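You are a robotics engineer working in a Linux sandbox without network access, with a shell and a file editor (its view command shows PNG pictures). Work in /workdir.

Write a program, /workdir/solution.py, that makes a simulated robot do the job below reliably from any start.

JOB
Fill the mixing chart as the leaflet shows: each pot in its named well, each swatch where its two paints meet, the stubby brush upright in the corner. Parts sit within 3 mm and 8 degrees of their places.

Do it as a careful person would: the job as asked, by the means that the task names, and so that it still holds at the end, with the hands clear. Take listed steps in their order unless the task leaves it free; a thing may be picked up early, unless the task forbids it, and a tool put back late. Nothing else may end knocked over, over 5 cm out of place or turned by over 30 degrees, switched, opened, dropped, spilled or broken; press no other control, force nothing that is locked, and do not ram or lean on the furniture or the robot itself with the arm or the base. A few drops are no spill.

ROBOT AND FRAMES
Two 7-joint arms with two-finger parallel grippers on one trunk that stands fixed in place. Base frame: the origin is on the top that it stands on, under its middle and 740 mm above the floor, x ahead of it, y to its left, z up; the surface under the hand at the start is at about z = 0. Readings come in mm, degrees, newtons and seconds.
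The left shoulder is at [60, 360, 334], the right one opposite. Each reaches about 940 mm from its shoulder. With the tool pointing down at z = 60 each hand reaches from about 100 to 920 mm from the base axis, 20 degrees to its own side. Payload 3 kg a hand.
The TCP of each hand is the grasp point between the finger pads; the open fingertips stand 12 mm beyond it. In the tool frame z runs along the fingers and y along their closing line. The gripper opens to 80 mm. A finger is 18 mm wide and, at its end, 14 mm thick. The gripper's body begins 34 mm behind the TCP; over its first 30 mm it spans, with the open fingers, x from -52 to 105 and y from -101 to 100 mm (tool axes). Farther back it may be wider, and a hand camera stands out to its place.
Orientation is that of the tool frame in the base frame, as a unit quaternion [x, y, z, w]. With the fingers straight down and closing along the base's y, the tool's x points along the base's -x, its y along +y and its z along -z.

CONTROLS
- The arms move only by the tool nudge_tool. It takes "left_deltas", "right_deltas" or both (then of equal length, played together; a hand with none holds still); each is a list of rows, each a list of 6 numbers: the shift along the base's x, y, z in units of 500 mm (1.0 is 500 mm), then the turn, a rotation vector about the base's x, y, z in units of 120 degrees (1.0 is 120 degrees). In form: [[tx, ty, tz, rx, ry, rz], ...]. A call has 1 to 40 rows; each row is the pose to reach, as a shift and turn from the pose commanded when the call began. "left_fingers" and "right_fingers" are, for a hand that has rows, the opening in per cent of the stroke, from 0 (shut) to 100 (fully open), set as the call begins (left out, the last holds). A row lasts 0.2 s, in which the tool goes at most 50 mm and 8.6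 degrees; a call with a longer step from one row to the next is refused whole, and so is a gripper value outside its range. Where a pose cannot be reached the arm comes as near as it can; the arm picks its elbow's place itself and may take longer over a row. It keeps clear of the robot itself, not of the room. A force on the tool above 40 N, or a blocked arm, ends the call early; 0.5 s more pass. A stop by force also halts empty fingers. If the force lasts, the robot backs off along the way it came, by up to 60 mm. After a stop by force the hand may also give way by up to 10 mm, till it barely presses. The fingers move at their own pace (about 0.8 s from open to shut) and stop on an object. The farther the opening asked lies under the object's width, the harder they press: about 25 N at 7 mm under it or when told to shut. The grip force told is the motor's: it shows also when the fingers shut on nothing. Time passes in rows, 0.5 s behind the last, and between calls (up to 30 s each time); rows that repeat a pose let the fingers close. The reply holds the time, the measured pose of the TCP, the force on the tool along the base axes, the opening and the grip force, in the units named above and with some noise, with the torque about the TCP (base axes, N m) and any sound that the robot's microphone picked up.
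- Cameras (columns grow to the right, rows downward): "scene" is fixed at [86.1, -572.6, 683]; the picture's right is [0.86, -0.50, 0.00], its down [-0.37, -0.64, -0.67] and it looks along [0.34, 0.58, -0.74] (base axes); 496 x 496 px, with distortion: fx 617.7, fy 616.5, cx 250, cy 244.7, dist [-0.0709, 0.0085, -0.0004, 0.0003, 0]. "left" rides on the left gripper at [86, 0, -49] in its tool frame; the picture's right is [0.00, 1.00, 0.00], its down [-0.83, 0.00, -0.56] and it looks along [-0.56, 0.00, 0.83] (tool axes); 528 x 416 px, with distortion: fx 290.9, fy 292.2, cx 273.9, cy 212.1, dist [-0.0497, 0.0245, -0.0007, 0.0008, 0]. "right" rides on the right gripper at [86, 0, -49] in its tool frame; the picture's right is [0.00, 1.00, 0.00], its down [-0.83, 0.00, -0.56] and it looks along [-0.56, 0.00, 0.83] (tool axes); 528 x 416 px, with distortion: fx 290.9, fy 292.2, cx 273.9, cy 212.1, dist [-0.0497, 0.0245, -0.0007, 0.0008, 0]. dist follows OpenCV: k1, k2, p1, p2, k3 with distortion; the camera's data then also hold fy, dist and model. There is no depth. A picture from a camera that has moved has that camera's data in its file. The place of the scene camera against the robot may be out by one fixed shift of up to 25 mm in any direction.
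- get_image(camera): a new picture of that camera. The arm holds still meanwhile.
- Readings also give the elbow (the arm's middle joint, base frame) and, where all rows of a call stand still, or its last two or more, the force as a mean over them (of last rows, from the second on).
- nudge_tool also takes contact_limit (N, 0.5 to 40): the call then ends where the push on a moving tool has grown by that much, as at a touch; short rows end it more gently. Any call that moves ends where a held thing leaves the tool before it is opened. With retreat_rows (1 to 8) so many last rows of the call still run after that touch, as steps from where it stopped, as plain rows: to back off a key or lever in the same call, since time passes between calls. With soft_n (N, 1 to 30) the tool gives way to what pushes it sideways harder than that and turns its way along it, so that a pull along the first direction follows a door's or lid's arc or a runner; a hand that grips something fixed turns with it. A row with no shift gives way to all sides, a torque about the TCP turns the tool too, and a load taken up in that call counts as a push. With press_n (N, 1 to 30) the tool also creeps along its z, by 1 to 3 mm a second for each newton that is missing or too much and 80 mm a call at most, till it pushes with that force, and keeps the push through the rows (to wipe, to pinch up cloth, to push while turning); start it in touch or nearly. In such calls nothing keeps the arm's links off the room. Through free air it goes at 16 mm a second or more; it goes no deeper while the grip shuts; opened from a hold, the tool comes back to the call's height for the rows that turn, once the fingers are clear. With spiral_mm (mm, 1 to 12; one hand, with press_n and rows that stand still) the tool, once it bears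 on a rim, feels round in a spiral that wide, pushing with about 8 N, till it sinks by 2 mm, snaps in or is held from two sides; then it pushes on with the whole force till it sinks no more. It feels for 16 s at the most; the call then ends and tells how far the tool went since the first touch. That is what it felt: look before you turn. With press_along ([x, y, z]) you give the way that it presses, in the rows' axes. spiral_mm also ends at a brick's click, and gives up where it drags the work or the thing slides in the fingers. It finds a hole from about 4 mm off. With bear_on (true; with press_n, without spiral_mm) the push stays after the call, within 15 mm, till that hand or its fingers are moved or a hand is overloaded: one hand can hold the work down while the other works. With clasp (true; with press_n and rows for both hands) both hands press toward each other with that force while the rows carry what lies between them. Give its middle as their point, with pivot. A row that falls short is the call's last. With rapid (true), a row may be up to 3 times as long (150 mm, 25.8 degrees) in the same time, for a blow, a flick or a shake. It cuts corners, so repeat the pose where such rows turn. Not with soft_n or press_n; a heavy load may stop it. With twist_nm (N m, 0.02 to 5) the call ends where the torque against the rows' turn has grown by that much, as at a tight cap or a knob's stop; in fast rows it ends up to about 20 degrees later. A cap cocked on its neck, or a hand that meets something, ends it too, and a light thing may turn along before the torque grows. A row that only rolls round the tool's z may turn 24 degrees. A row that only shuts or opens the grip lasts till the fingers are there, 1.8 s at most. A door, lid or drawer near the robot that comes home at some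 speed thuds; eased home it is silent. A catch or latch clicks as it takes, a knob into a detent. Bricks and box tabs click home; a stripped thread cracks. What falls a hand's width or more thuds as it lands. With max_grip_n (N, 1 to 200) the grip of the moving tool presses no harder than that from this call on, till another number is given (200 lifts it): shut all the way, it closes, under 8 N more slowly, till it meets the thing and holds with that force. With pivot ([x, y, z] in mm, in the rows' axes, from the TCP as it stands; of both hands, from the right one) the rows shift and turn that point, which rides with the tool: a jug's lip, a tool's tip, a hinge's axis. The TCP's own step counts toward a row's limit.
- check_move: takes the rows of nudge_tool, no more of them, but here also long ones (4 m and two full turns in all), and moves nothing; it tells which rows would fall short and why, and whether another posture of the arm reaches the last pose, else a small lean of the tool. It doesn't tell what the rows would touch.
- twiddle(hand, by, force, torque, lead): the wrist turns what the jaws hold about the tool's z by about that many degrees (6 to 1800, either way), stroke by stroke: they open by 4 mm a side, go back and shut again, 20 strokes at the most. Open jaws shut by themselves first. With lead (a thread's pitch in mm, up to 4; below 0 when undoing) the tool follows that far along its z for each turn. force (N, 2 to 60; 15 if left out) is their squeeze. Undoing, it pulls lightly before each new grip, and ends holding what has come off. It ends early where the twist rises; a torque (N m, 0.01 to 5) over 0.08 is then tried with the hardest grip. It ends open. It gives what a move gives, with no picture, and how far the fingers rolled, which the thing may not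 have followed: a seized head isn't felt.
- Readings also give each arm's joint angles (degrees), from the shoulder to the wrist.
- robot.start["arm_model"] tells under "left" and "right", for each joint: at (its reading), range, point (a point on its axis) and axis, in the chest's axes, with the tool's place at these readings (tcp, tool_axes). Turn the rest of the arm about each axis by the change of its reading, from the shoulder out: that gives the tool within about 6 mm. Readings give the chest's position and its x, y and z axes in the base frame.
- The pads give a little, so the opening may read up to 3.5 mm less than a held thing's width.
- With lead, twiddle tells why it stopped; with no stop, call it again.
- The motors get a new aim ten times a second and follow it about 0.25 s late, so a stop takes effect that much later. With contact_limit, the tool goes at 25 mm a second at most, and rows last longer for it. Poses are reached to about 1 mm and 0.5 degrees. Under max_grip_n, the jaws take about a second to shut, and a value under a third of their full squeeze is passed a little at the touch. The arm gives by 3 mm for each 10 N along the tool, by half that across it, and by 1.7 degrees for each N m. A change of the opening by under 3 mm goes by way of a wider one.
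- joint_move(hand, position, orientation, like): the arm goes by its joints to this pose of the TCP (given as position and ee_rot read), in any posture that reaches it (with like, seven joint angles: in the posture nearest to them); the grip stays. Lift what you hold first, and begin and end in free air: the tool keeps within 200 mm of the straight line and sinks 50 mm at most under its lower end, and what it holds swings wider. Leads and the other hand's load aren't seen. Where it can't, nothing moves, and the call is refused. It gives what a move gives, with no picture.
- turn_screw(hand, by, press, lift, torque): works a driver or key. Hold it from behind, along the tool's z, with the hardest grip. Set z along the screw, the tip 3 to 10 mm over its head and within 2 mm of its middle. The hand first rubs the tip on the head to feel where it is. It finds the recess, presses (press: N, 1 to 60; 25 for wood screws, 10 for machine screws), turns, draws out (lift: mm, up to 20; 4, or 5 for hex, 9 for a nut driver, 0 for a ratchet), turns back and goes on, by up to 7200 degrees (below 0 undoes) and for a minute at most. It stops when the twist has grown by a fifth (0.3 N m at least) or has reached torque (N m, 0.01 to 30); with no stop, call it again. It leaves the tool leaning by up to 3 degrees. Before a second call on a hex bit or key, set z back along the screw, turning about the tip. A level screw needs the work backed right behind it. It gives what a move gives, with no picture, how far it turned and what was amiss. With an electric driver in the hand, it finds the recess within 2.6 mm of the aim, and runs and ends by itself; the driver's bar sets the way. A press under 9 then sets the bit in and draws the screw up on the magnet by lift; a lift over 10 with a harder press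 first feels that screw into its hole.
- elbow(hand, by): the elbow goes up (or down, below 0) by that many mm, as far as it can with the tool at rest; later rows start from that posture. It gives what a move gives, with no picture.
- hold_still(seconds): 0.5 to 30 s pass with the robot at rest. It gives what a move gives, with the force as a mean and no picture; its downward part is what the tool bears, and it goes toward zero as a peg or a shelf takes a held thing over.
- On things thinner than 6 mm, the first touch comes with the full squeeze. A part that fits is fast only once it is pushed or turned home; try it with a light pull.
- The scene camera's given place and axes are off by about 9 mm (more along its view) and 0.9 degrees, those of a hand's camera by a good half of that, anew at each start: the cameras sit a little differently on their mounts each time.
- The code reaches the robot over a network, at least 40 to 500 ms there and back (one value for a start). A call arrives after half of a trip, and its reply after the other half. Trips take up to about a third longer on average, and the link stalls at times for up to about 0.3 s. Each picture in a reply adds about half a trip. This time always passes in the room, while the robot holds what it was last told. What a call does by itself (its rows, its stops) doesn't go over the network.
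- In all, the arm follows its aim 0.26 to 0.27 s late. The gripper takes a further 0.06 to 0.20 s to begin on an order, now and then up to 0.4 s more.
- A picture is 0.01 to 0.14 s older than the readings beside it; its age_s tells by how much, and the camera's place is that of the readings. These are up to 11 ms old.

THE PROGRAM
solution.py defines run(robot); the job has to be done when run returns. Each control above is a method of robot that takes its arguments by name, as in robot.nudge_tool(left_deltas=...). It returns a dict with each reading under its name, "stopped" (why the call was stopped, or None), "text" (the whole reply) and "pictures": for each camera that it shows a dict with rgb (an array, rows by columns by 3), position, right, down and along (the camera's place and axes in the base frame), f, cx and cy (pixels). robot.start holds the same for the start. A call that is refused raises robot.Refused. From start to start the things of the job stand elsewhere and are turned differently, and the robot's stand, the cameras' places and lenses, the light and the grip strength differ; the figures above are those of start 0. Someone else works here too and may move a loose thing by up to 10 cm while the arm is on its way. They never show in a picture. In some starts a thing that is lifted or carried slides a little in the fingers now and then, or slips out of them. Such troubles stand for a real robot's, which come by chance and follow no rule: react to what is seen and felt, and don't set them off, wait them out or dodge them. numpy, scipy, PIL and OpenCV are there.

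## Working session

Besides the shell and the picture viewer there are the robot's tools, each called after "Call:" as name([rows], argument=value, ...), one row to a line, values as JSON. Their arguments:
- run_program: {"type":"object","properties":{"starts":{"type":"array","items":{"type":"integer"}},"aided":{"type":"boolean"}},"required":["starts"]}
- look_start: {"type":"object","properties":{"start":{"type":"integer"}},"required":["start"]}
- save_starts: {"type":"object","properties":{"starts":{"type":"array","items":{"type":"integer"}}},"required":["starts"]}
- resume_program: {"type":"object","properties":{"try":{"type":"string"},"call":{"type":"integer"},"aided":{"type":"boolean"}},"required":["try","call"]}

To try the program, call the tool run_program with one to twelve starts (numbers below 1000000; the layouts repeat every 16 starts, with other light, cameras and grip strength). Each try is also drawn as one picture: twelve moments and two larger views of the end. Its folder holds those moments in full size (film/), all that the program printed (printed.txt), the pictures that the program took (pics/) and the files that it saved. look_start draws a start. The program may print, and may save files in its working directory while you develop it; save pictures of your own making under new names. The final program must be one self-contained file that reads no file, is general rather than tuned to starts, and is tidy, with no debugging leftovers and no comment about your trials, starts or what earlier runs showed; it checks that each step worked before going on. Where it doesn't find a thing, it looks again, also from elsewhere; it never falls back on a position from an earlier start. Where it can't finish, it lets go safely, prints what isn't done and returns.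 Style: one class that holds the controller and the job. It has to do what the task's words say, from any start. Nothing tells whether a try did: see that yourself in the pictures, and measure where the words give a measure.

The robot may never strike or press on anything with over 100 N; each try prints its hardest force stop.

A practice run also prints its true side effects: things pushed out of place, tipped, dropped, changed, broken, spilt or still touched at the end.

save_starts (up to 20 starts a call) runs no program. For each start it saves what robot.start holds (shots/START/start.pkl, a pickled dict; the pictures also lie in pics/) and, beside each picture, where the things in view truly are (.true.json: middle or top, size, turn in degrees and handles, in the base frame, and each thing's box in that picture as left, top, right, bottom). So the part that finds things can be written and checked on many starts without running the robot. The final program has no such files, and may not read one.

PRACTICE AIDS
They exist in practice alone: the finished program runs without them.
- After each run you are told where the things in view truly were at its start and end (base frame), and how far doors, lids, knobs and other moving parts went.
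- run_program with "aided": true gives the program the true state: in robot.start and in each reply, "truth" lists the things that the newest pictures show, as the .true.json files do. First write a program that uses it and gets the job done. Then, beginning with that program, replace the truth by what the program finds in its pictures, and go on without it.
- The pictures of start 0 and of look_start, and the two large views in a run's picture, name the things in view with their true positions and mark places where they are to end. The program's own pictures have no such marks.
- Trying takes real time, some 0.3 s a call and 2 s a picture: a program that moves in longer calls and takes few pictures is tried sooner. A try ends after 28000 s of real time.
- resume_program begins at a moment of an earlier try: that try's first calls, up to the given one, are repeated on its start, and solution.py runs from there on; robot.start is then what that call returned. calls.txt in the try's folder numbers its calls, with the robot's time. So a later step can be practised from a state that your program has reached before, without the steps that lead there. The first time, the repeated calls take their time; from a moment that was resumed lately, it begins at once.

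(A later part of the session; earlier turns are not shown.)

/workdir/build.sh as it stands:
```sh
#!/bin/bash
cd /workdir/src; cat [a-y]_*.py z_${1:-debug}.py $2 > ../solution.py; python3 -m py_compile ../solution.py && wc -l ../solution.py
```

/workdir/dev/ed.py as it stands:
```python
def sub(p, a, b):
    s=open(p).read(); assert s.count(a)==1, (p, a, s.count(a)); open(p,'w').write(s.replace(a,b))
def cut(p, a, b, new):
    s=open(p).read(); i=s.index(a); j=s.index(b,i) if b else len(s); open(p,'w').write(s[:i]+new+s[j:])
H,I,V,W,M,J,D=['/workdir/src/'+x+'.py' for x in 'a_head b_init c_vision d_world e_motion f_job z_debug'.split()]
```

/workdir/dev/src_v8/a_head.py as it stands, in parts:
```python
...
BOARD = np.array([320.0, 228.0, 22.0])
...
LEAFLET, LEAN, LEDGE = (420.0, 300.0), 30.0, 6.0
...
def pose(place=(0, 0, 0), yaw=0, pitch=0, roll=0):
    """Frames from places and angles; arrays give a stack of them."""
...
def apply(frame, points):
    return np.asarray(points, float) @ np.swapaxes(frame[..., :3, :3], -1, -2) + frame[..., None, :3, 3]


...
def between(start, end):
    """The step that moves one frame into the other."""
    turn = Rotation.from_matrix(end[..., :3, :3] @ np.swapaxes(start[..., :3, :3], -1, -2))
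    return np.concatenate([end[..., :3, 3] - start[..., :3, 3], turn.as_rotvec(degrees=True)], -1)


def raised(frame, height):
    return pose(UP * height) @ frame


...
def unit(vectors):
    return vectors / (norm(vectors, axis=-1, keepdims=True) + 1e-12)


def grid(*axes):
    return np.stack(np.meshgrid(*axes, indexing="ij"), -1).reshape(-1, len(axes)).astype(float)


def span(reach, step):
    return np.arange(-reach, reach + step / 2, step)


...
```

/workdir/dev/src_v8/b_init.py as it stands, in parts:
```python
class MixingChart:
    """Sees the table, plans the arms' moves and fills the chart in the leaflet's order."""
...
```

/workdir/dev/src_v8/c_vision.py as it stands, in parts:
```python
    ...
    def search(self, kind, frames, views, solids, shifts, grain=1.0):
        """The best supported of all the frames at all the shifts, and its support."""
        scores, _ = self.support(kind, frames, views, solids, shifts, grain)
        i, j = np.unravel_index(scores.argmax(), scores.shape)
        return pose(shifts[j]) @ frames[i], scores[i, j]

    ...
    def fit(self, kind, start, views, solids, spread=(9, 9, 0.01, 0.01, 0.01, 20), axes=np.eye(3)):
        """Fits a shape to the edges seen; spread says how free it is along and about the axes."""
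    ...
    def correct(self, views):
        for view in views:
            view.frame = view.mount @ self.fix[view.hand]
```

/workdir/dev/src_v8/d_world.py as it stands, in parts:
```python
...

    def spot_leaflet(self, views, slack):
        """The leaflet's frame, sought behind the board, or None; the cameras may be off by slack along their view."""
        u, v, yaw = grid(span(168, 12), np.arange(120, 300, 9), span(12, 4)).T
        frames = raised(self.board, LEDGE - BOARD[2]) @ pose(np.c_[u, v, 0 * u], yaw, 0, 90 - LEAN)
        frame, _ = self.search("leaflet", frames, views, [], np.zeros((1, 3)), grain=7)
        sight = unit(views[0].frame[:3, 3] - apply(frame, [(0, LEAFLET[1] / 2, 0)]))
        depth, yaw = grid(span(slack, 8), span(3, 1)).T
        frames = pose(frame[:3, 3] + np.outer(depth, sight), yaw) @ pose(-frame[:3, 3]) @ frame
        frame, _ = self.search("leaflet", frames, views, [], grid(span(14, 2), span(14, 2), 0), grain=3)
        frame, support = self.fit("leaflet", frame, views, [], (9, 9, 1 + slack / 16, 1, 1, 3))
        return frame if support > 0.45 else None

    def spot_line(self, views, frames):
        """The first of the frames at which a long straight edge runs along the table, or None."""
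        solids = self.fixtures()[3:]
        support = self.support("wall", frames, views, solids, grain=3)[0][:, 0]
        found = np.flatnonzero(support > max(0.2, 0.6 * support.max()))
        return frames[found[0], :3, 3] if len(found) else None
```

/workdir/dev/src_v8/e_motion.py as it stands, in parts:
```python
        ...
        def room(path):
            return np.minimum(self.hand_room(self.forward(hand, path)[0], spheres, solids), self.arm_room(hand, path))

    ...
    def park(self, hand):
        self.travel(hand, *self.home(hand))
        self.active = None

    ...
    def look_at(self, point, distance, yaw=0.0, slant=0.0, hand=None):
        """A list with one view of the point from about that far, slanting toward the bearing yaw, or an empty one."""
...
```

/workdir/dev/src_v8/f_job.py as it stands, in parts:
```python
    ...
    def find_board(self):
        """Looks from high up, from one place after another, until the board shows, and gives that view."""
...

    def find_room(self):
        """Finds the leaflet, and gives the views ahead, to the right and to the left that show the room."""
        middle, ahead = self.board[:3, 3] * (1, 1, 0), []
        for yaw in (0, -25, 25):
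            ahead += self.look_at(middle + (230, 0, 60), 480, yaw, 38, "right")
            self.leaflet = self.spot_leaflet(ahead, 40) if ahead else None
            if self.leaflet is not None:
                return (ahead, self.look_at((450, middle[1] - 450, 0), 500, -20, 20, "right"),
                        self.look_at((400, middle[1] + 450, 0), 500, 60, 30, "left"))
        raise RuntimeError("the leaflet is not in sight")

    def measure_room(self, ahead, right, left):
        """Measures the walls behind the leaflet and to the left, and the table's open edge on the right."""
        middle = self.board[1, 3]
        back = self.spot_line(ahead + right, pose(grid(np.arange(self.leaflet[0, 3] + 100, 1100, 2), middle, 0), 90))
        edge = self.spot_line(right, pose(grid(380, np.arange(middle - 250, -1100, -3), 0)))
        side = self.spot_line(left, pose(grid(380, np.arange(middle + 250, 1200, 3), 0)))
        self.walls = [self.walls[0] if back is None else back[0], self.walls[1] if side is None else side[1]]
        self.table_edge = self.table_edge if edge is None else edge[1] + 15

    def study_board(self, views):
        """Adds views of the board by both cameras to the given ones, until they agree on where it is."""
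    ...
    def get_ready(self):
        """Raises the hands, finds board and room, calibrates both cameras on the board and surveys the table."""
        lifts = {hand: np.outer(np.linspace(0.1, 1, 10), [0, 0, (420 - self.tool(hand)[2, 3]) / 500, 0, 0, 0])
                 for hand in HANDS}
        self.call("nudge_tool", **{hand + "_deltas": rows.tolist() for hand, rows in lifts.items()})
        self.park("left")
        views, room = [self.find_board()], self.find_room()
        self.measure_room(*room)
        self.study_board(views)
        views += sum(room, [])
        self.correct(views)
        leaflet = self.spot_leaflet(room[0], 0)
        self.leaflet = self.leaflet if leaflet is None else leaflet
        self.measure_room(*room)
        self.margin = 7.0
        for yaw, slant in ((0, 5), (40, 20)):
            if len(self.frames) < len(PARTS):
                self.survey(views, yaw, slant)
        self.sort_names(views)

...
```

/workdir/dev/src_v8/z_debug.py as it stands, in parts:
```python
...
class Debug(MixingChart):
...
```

View /workdir/pics/m.png

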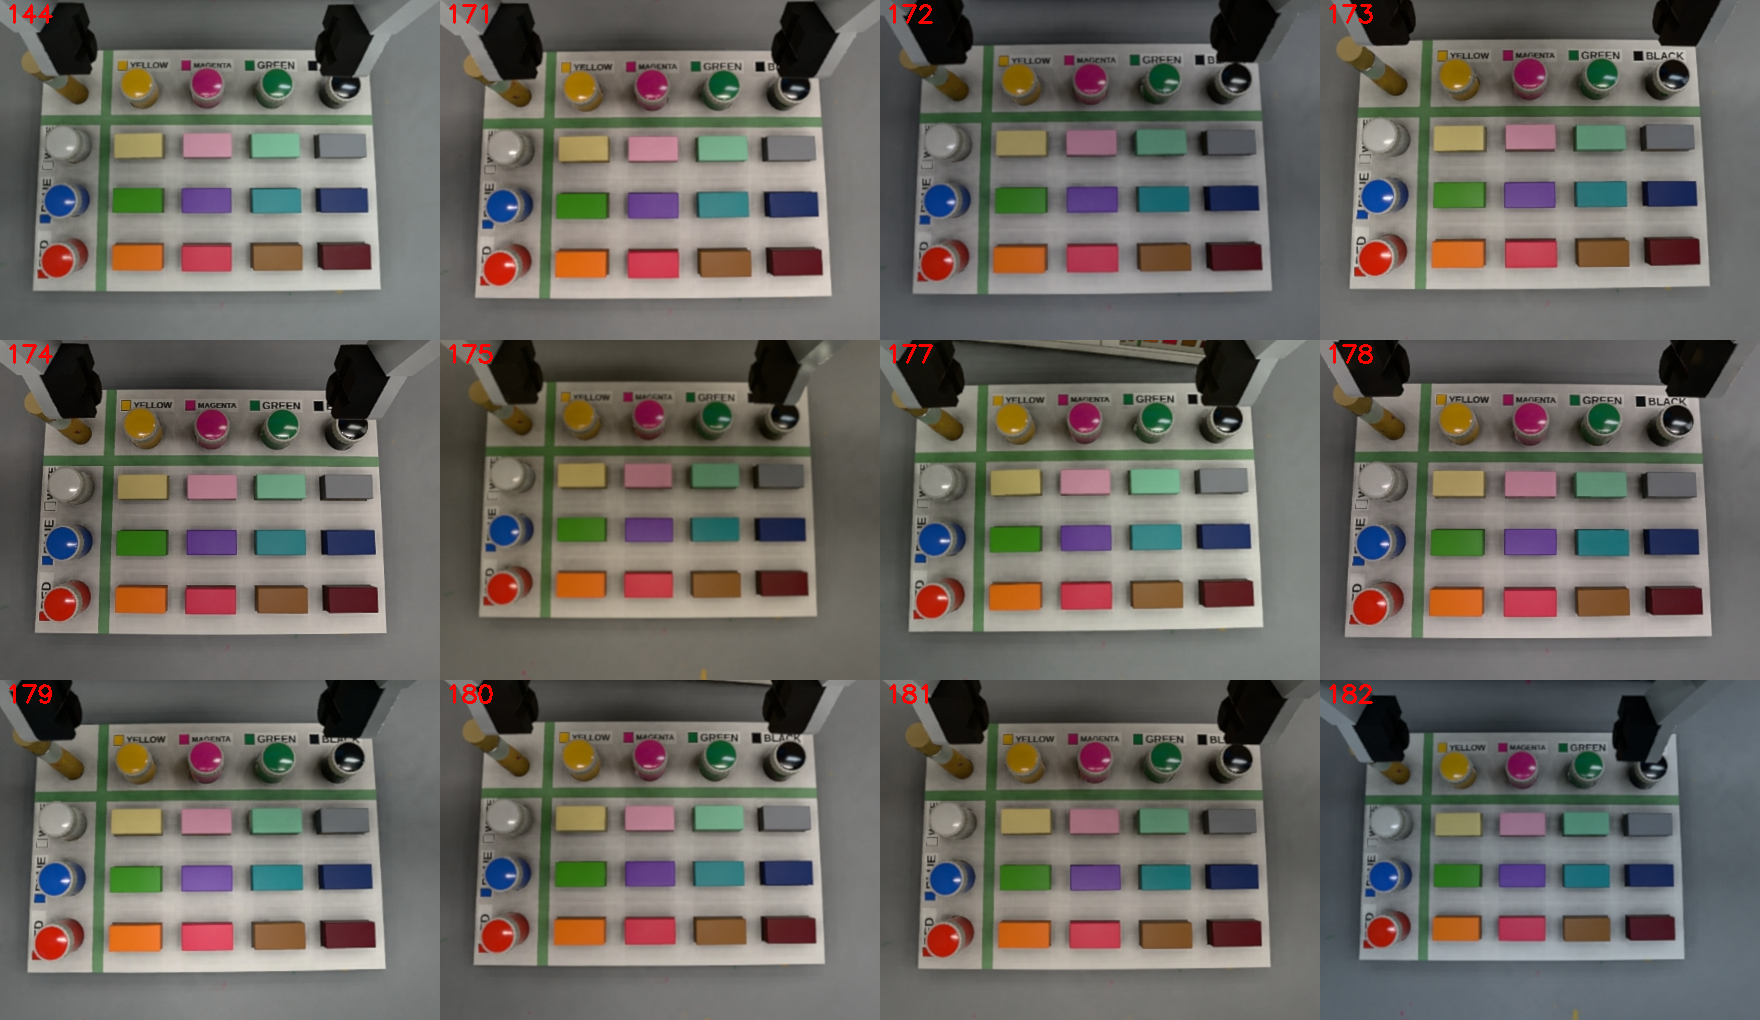

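```bash
cd /workdir && cat > /tmp/e.py <<'E'
exec(open('/workdir/dev/ed.py').read())
cut(W,'    def spot_leaflet','    def spot_line','''    def spot_leaflet(self, view, slack):
        """The leaflet's frame, sought behind the board, or None; the camera may be off by slack along its view."""
        u, v, yaw = grid(span(168, 12), np.arange(120, 300, 9), span(12, 4)).T
        frames = raised(self.board, LEDGE - BOARD[2]) @ pose(np.c_[u, v, 0 * u], yaw, 0, 90 - LEAN)
        frame, _ = self.search("leaflet", frames, [view], [], np.zeros((1, 3)), grain=7)
        sight = unit(view.frame[:3, 3] - apply(frame, [(0, LEAFLET[1] / 2, 0)]))
        depth, yaw = grid(span(slack, 8), span(3, 1)).T
        frames = pose(frame[:3, 3] + np.outer(depth, sight), yaw) @ pose(-frame[:3, 3]) @ frame
        frame, _ = self.search("leaflet", frames, [view], [], grid(span(14, 2), span(14, 2), 0), grain=3)
        frame, support = self.fit("leaflet", frame, [view], [], (9, 9, 1 + slack / 16, 1, 1, 3))
        return frame if support > 0.45 else None

''')
cut(J,'    def find_room','    def measure_room','''    def find_room(self):
        """Looks until the leaflet shows, and gives the views of the room: ahead, to the right and to the left."""
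        middle = self.board[:3, 3] * (1, 1, 0)
        for distance, hand in product((480, 580), ("right", "left")):
            for view in self.look_at(middle + (230, 0, 60), distance, 0, 38, hand):
                self.leaflet = self.spot_leaflet(view, 40)
                if self.leaflet is not None:
                    return ([view], self.look_at((450, middle[1] - 450, 0), 500, -20, 20, "right"),
                            self.look_at((400, middle[1] + 450, 0), 500, 60, 30, "left"))
        raise RuntimeError("the leaflet is not in sight")

''')
sub(J,'''        views, room = [self.find_board()], self.find_room()
        self.measure_room(*room)
        self.study_board(views)
        views += sum(room, [])
        self.correct(views)
        leaflet = self.spot_leaflet(room[0], 0)
        self.leaflet = self.leaflet if leaflet is None else leaflet
        self.measure_room(*room)
''','''        views = [self.find_board()]
        ahead, right, left = self.find_room()
        self.measure_room(ahead, right, left)
        self.study_board(views)
        views += ahead + right + left
        self.correct(views)
        leaflet = self.spot_leaflet(ahead[0], 0)
        self.leaflet = self.leaflet if leaflet is None else leaflet
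        self.measure_room(ahead, right, left)
''')
E
python3 /tmp/e.py && cat > dev/x_leaf.py <<'E'
def _leaf(self, view, slack):
    f = MixingChart.spot_leaflet(self, view, slack)
    print(view.hand, view.frame[:3, 3].round(), None if f is None else between(pose(roll=60, yaw=-90), f).round(), self.sup)
    return None
Debug.spot_leaflet = _leaf
Debug.finish = lambda self: self.active and self.park(self.active)
E
./build.sh debug ../dev/x_leaf.py; awk 'length>120' src/[a-y]_*.py; grep -h ROOM runs/025*/log.txt | cut -c18-70 | paste - -
```

```text
1467 ../solution.py
 ROOM [753. 755.] -429 [525. 206.  25.]	 ROOM [744. 761.] -426 [534. 202.   7.]
 ROOM [741. 750.] -425 [539. 179.  11.]	 ROOM [743. 767.] -423 [545. 181.   6.]
 ROOM [739. 679.] -526 [525. -19.  13.]	 ROOM [742. 675.] -521 [532. -14.   6.]
 ROOM [745. 580.] -625 [531. -17.  12.]	 ROOM [740. 579.] -623 [532. -20.   7.]
 ROOM [738. 758.] -420 [548. 169.   4.]	 ROOM [741. 766.] -421 [551. 173.   8.]
 ROOM [753. 733.] -472 [555. 113.   5.]	 ROOM [742. 734.] -474 [542. 111.   7.]
 ROOM [755. 766.] -424 [511. 226.  24.]	 ROOM [741. 765.] -422 [517. 221.   6.]
 ROOM [739. 681.] -524 [535. 117.  16.]	 ROOM [742. 675.] -521 [544. 116.   7.]
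 ROOM [696. 670.] -520 [488.  73.  12.]	 ROOM [693. 675.] -521 [491.  72.   7.]
 ROOM [730. 770.] -417 [522. 186.   2.]	 ROOM [743. 762.] -422 [529. 186.   6.]
 ROOM [748. 723.] -479 [556.  73.  12.]	 ROOM [743. 724.] -472 [555.  73.   8.]
 ROOM [745. 662.] -510 [559. 104.  -7.]	 ROOM [745. 670.] -526 [545.  95.   7.]
```

Call:
run_program(starts=[144,173,179])

```text
start 144: the program ran to its end; ended at 47 s after 23 calls; force stops 0; side effects: none; picture: runs/026_start144/film.png
truly, at the start (base frame, mm): yellow sample pot middle [359.0, 428.0, 17.0], turned -100.0 degrees; green sample pot middle [208.0, 467.0, 17.0], turned -47.0 degrees; black sample pot middle [428.0, 469.0, 17.0], turned -155.0 degrees; white sample pot middle [311.0, 374.0, 17.0], turned -149.0 degrees; blue sample pot middle [435.0, 374.0, 17.0], turned 80.0 degrees; red sample pot middle [368.0, 489.0, 17.0], turned -121.0 degrees; cream swatch middle [185.0, -203.0, 10.0], turned -21.0 degrees; pale pink swatch middle [380.0, -300.0, 10.0], turned 59.0 degrees; mint swatch middle [452.0, -195.0, 10.0], turned -137.0 degrees; grey swatch middle [386.0, -108.0, 10.0], turned -108.0 degrees; leaf green swatch middle [652.0, -74.0, 10.0], turned 120.0 degrees; violet swatch middle [273.0, -138.0, 10.0], turned 173.0 degrees; navy swatch middle [485.0, -132.0, 10.0], turned 10.0 degrees; orange swatch middle [521.0, -224.0, 10.0], turned -164.0 degrees; crimson swatch middle [228.0, -289.0, 10.0], turned 40.0 degrees; brown swatch middle [285.0, -44.0, 10.0], turned 171.0 degrees
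truly, at the end (base frame, mm): yellow sample pot middle [359.0, 428.0, 17.0], turned -100.0 degrees; green sample pot middle [208.0, 467.0, 17.0], turned -47.0 degrees; black sample pot middle [428.0, 469.0, 17.0], turned -155.0 degrees; white sample pot middle [311.0, 374.0, 17.0], turned -149.0 degrees; blue sample pot middle [435.0, 374.0, 17.0], turned 80.0 degrees; red sample pot middle [368.0, 489.0, 17.0], turned -121.0 degrees; cream swatch middle [185.0, -203.0, 10.0], turned -21.0 degrees; pale pink swatch middle [380.0, -300.0, 10.0], turned 59.0 degrees; mint swatch middle [452.0, -195.0, 10.0], turned -137.0 degrees; grey swatch middle [386.0, -108.0, 10.0], turned -108.0 degrees; leaf green swatch middle [652.0, -74.0, 10.0], turned 120.0 degrees; violet swatch middle [273.0, -138.0, 10.0], turned 173.0 degrees; teal swatch middle [183.0, -58.0, 10.0], turned -142.0 degrees; navy swatch middle [485.0, -132.0, 10.0], turned 10.0 degrees; orange swatch middle [521.0, -224.0, 10.0], turned -164.0 degrees; crimson swatch middle [228.0, -289.0, 10.0], turned 40.0 degrees
right [328.  28. 438.] [526. 205.  24.   0.   1.  -1.] 0.73
left [288. 175. 438.] [532. 204.   3.   0.   2.  -1.] 0.72
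right [275.  -3. 517.] [529. 206.  22.   1.   0.  -0.] 0.68
left [227. 175. 517.] [533. 203.   2.   1.   0.  -0.] 0.7
calls 23 real 58 MB 194 pecks 0 ['22:leaflet is not in sight']

start 173: the program ran to its end; ended at 80 s after 35 calls; force stops 0; side effects: none; picture: runs/026_start173/film.png
truly, at the start (base frame, mm): yellow sample pot middle [256.0, 349.0, 17.0], turned -169.0 degrees; magenta sample pot middle [405.0, 267.0, 17.0], turned 124.0 degrees; green sample pot middle [243.0, 193.0, 17.0], turned -175.0 degrees; black sample pot middle [159.0, 67.0, 17.0], turned -106.0 degrees; white sample pot middle [170.0, -16.0, 17.0], turned 7.0 degrees; blue sample pot middle [487.0, 200.0, 17.0], turned 75.0 degrees; red sample pot middle [329.0, 243.0, 17.0], turned -36.0 degrees; cream swatch middle [408.0, -309.0, 10.0], turned -49.0 degrees; pale pink swatch middle [396.0, -442.0, 10.0], turned 177.0 degrees; mint swatch middle [463.0, -312.0, 10.0], turned -78.0 degrees; grey swatch middle [225.0, -292.0, 10.0], turned -118.0 degrees; leaf green swatch middle [322.0, -260.0, 10.0], turned -29.0 degrees; violet swatch middle [370.0, -378.0, 10.0], turned 107.0 degrees; teal swatch middle [420.0, -237.0, 10.0], turned -130.0 degrees; navy swatch middle [512.0, -517.0, 10.0], turned 151.0 degrees; orange swatch middle [304.0, -433.0, 10.0], turned -166.0 degrees
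truly, at the end (base frame, mm): yellow sample pot middle [256.0, 349.0, 17.0], turned -169.0 degrees; magenta sample pot middle [405.0, 267.0, 17.0], turned 124.0 degrees; green sample pot middle [243.0, 193.0, 17.0], turned -175.0 degrees; black sample pot middle [159.0, 67.0, 17.0], turned -106.0 degrees; white sample pot middle [170.0, -16.0, 17.0], turned 7.0 degrees; blue sample pot middle [487.0, 200.0, 17.0], turned 75.0 degrees; red sample pot middle [329.0, 243.0, 17.0], turned -36.0 degrees; cream swatch middle [408.0, -309.0, 10.0], turned -49.0 degrees; pale pink swatch middle [396.0, -442.0, 10.0], turned 177.0 degrees; mint swatch middle [463.0, -312.0, 10.0], turned -78.0 degrees; grey swatch middle [225.0, -292.0, 10.0], turned -118.0 degrees; leaf green swatch middle [322.0, -260.0, 10.0], turned -29.0 degrees; violet swatch middle [370.0, -378.0, 10.0], turned 107.0 degrees; teal swatch middle [420.0, -237.0, 10.0], turned -130.0 degrees; navy swatch middle [512.0, -517.0, 10.0], turned 151.0 degrees; orange swatch middle [304.0, -433.0, 10.0], turned -166.0 degrees
right [287. -30. 438.] [532. -17.  11.  -0.  -1.  -0.] 0.72
left [286. -30. 438.] [535. -19.   3.   0.   1.   0.] 0.76
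right [225. -30. 517.] [531. -20.  13.   1.   1.   1.] 0.72
left [225. -31. 517.] [535. -19.   4.   0.   1.   0.] 0.69
calls 35 real 82 MB 194 pecks 0 ['32:leaflet is not in sight']

start 179: the program ran to its end; ended at 52 s after 24 calls; force stops 0; side effects: none; picture: runs/026_start179/film.png
truly, at the start (base frame, mm): yellow sample pot middle [318.0, 410.0, 17.0], turned -165.0 degrees; magenta sample pot middle [576.0, 389.0, 17.0], turned -171.0 degrees; green sample pot middle [201.0, 430.0, 17.0], turned 126.0 degrees; black sample pot middle [297.0, 354.0, 17.0], turned 47.0 degrees; white sample pot middle [449.0, 372.0, 17.0], turned 12.0 degrees; blue sample pot middle [221.0, 285.0, 17.0], turned 45.0 degrees; red sample pot middle [359.0, 296.0, 17.0], turned -131.0 degrees; cream swatch middle [256.0, -155.0, 10.0], turned -131.0 degrees; pale pink swatch middle [110.0, 65.0, 10.0], turned 47.0 degrees; mint swatch middle [209.0, -335.0, 10.0], turned 28.0 degrees; grey swatch middle [453.0, 95.0, 10.0], turned -43.0 degrees; leaf green swatch middle [332.0, -183.0, 10.0], turned 53.0 degrees; violet swatch middle [476.0, -337.0, 10.0], turned 119.0 degrees; teal swatch middle [381.0, -249.0, 10.0], turned -104.0 degrees; navy swatch middle [192.0, -212.0, 10.0], turned 98.0 degrees; orange swatch middle [345.0, -319.0, 10.0], turned 130.0 degrees
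truly, at the end (base frame, mm): yellow sample pot middle [318.0, 410.0, 17.0], turned -165.0 degrees; magenta sample pot middle [576.0, 389.0, 17.0], turned -171.0 degrees; green sample pot middle [201.0, 430.0, 17.0], turned 126.0 degrees; black sample pot middle [297.0, 354.0, 17.0], turned 47.0 degrees; white sample pot middle [449.0, 372.0, 17.0], turned 12.0 degrees; blue sample pot middle [221.0, 285.0, 17.0], turned 45.0 degrees; red sample pot middle [359.0, 296.0, 17.0], turned -131.0 degrees; cream swatch middle [256.0, -155.0, 10.0], turned -131.0 degrees; pale pink swatch middle [110.0, 65.0, 10.0], turned 47.0 degrees; mint swatch middle [209.0, -335.0, 10.0], turned 28.0 degrees; grey swatch middle [453.0, 95.0, 10.0], turned -43.0 degrees; leaf green swatch middle [332.0, -183.0, 10.0], turned 53.0 degrees; violet swatch middle [476.0, -337.0, 10.0], turned 119.0 degrees; teal swatch middle [381.0, -249.0, 10.0], turned -104.0 degrees; navy swatch middle [192.0, -212.0, 10.0], turned 98.0 degrees; orange swatch middle [345.0, -319.0, 10.0], turned 130.0 degrees
right [236.  75. 438.] [488.  73.  12.   0.   1.   1.] 0.73
left [236.  75. 438.] [489.  64.   8.  -0.   1.   0.] 0.75
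right [174.  75. 517.] [488.  74.  11.   0.   1.   1.] 0.7
left [174.  75. 517.] [490.  63.   8.  -0.   1.   0.] 0.69
calls 24 real 56 MB 194 pecks 0 ['23:leaflet is not in sight']
```

```bash
cd /workdir && ./build.sh final && rm -rf dev/src_v9 && cp -r src dev/src_v9 && awk 'length>120' solution.py; grep -n "open(\|pickle\|print(\|^class \|truth" solution.py; python3 -m pyflakes solution.py 2>&1 | head; python3 - <<'E'
import ast,re
s=open('/workdir/solution.py').read(); t=ast.parse(s)
names=[n.name for n in ast.walk(t) if isinstance(n,ast.FunctionDef)]+[x.id for n in t.body if isinstance(n,ast.Assign) for x in ast.walk(n.targets[0]) if isinstance(x,ast.Name)]
print('unused:',[n for n in names if len(re.findall(r'\b'+n+r'\b',s))<2])
E
tail -22 solution.py; md5sum solution.py
```

```text
1369 ../solution.py
133:class MixingChart:
1342:        print(f"Trouble: {trouble}.")
1352:        print(f"Not in place: {', '.join(missing)}." if missing else "The chart is complete.")
python3.13: No module named pyflakes
unused: ['__init__']
                step()
            except self.troubles as trouble:
                self.report(trouble)
        missing = [name for name in PARTS if not self.seated(name)]
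        print(f"Not in place: {', '.join(missing)}." if missing else "The chart is complete.")

    def run(self):
        try:
            self.get_ready()
            for _ in range(3):
                self.fill()
                self.inspect()
                if all(map(self.seated, PARTS)):
                    break
        except self.troubles as trouble:
            self.report(trouble)
        finally:
            self.finish()


def run(robot):
    MixingChart(robot).run()
cec52f9819bda571769a6b221ac7d100  solution.py
```

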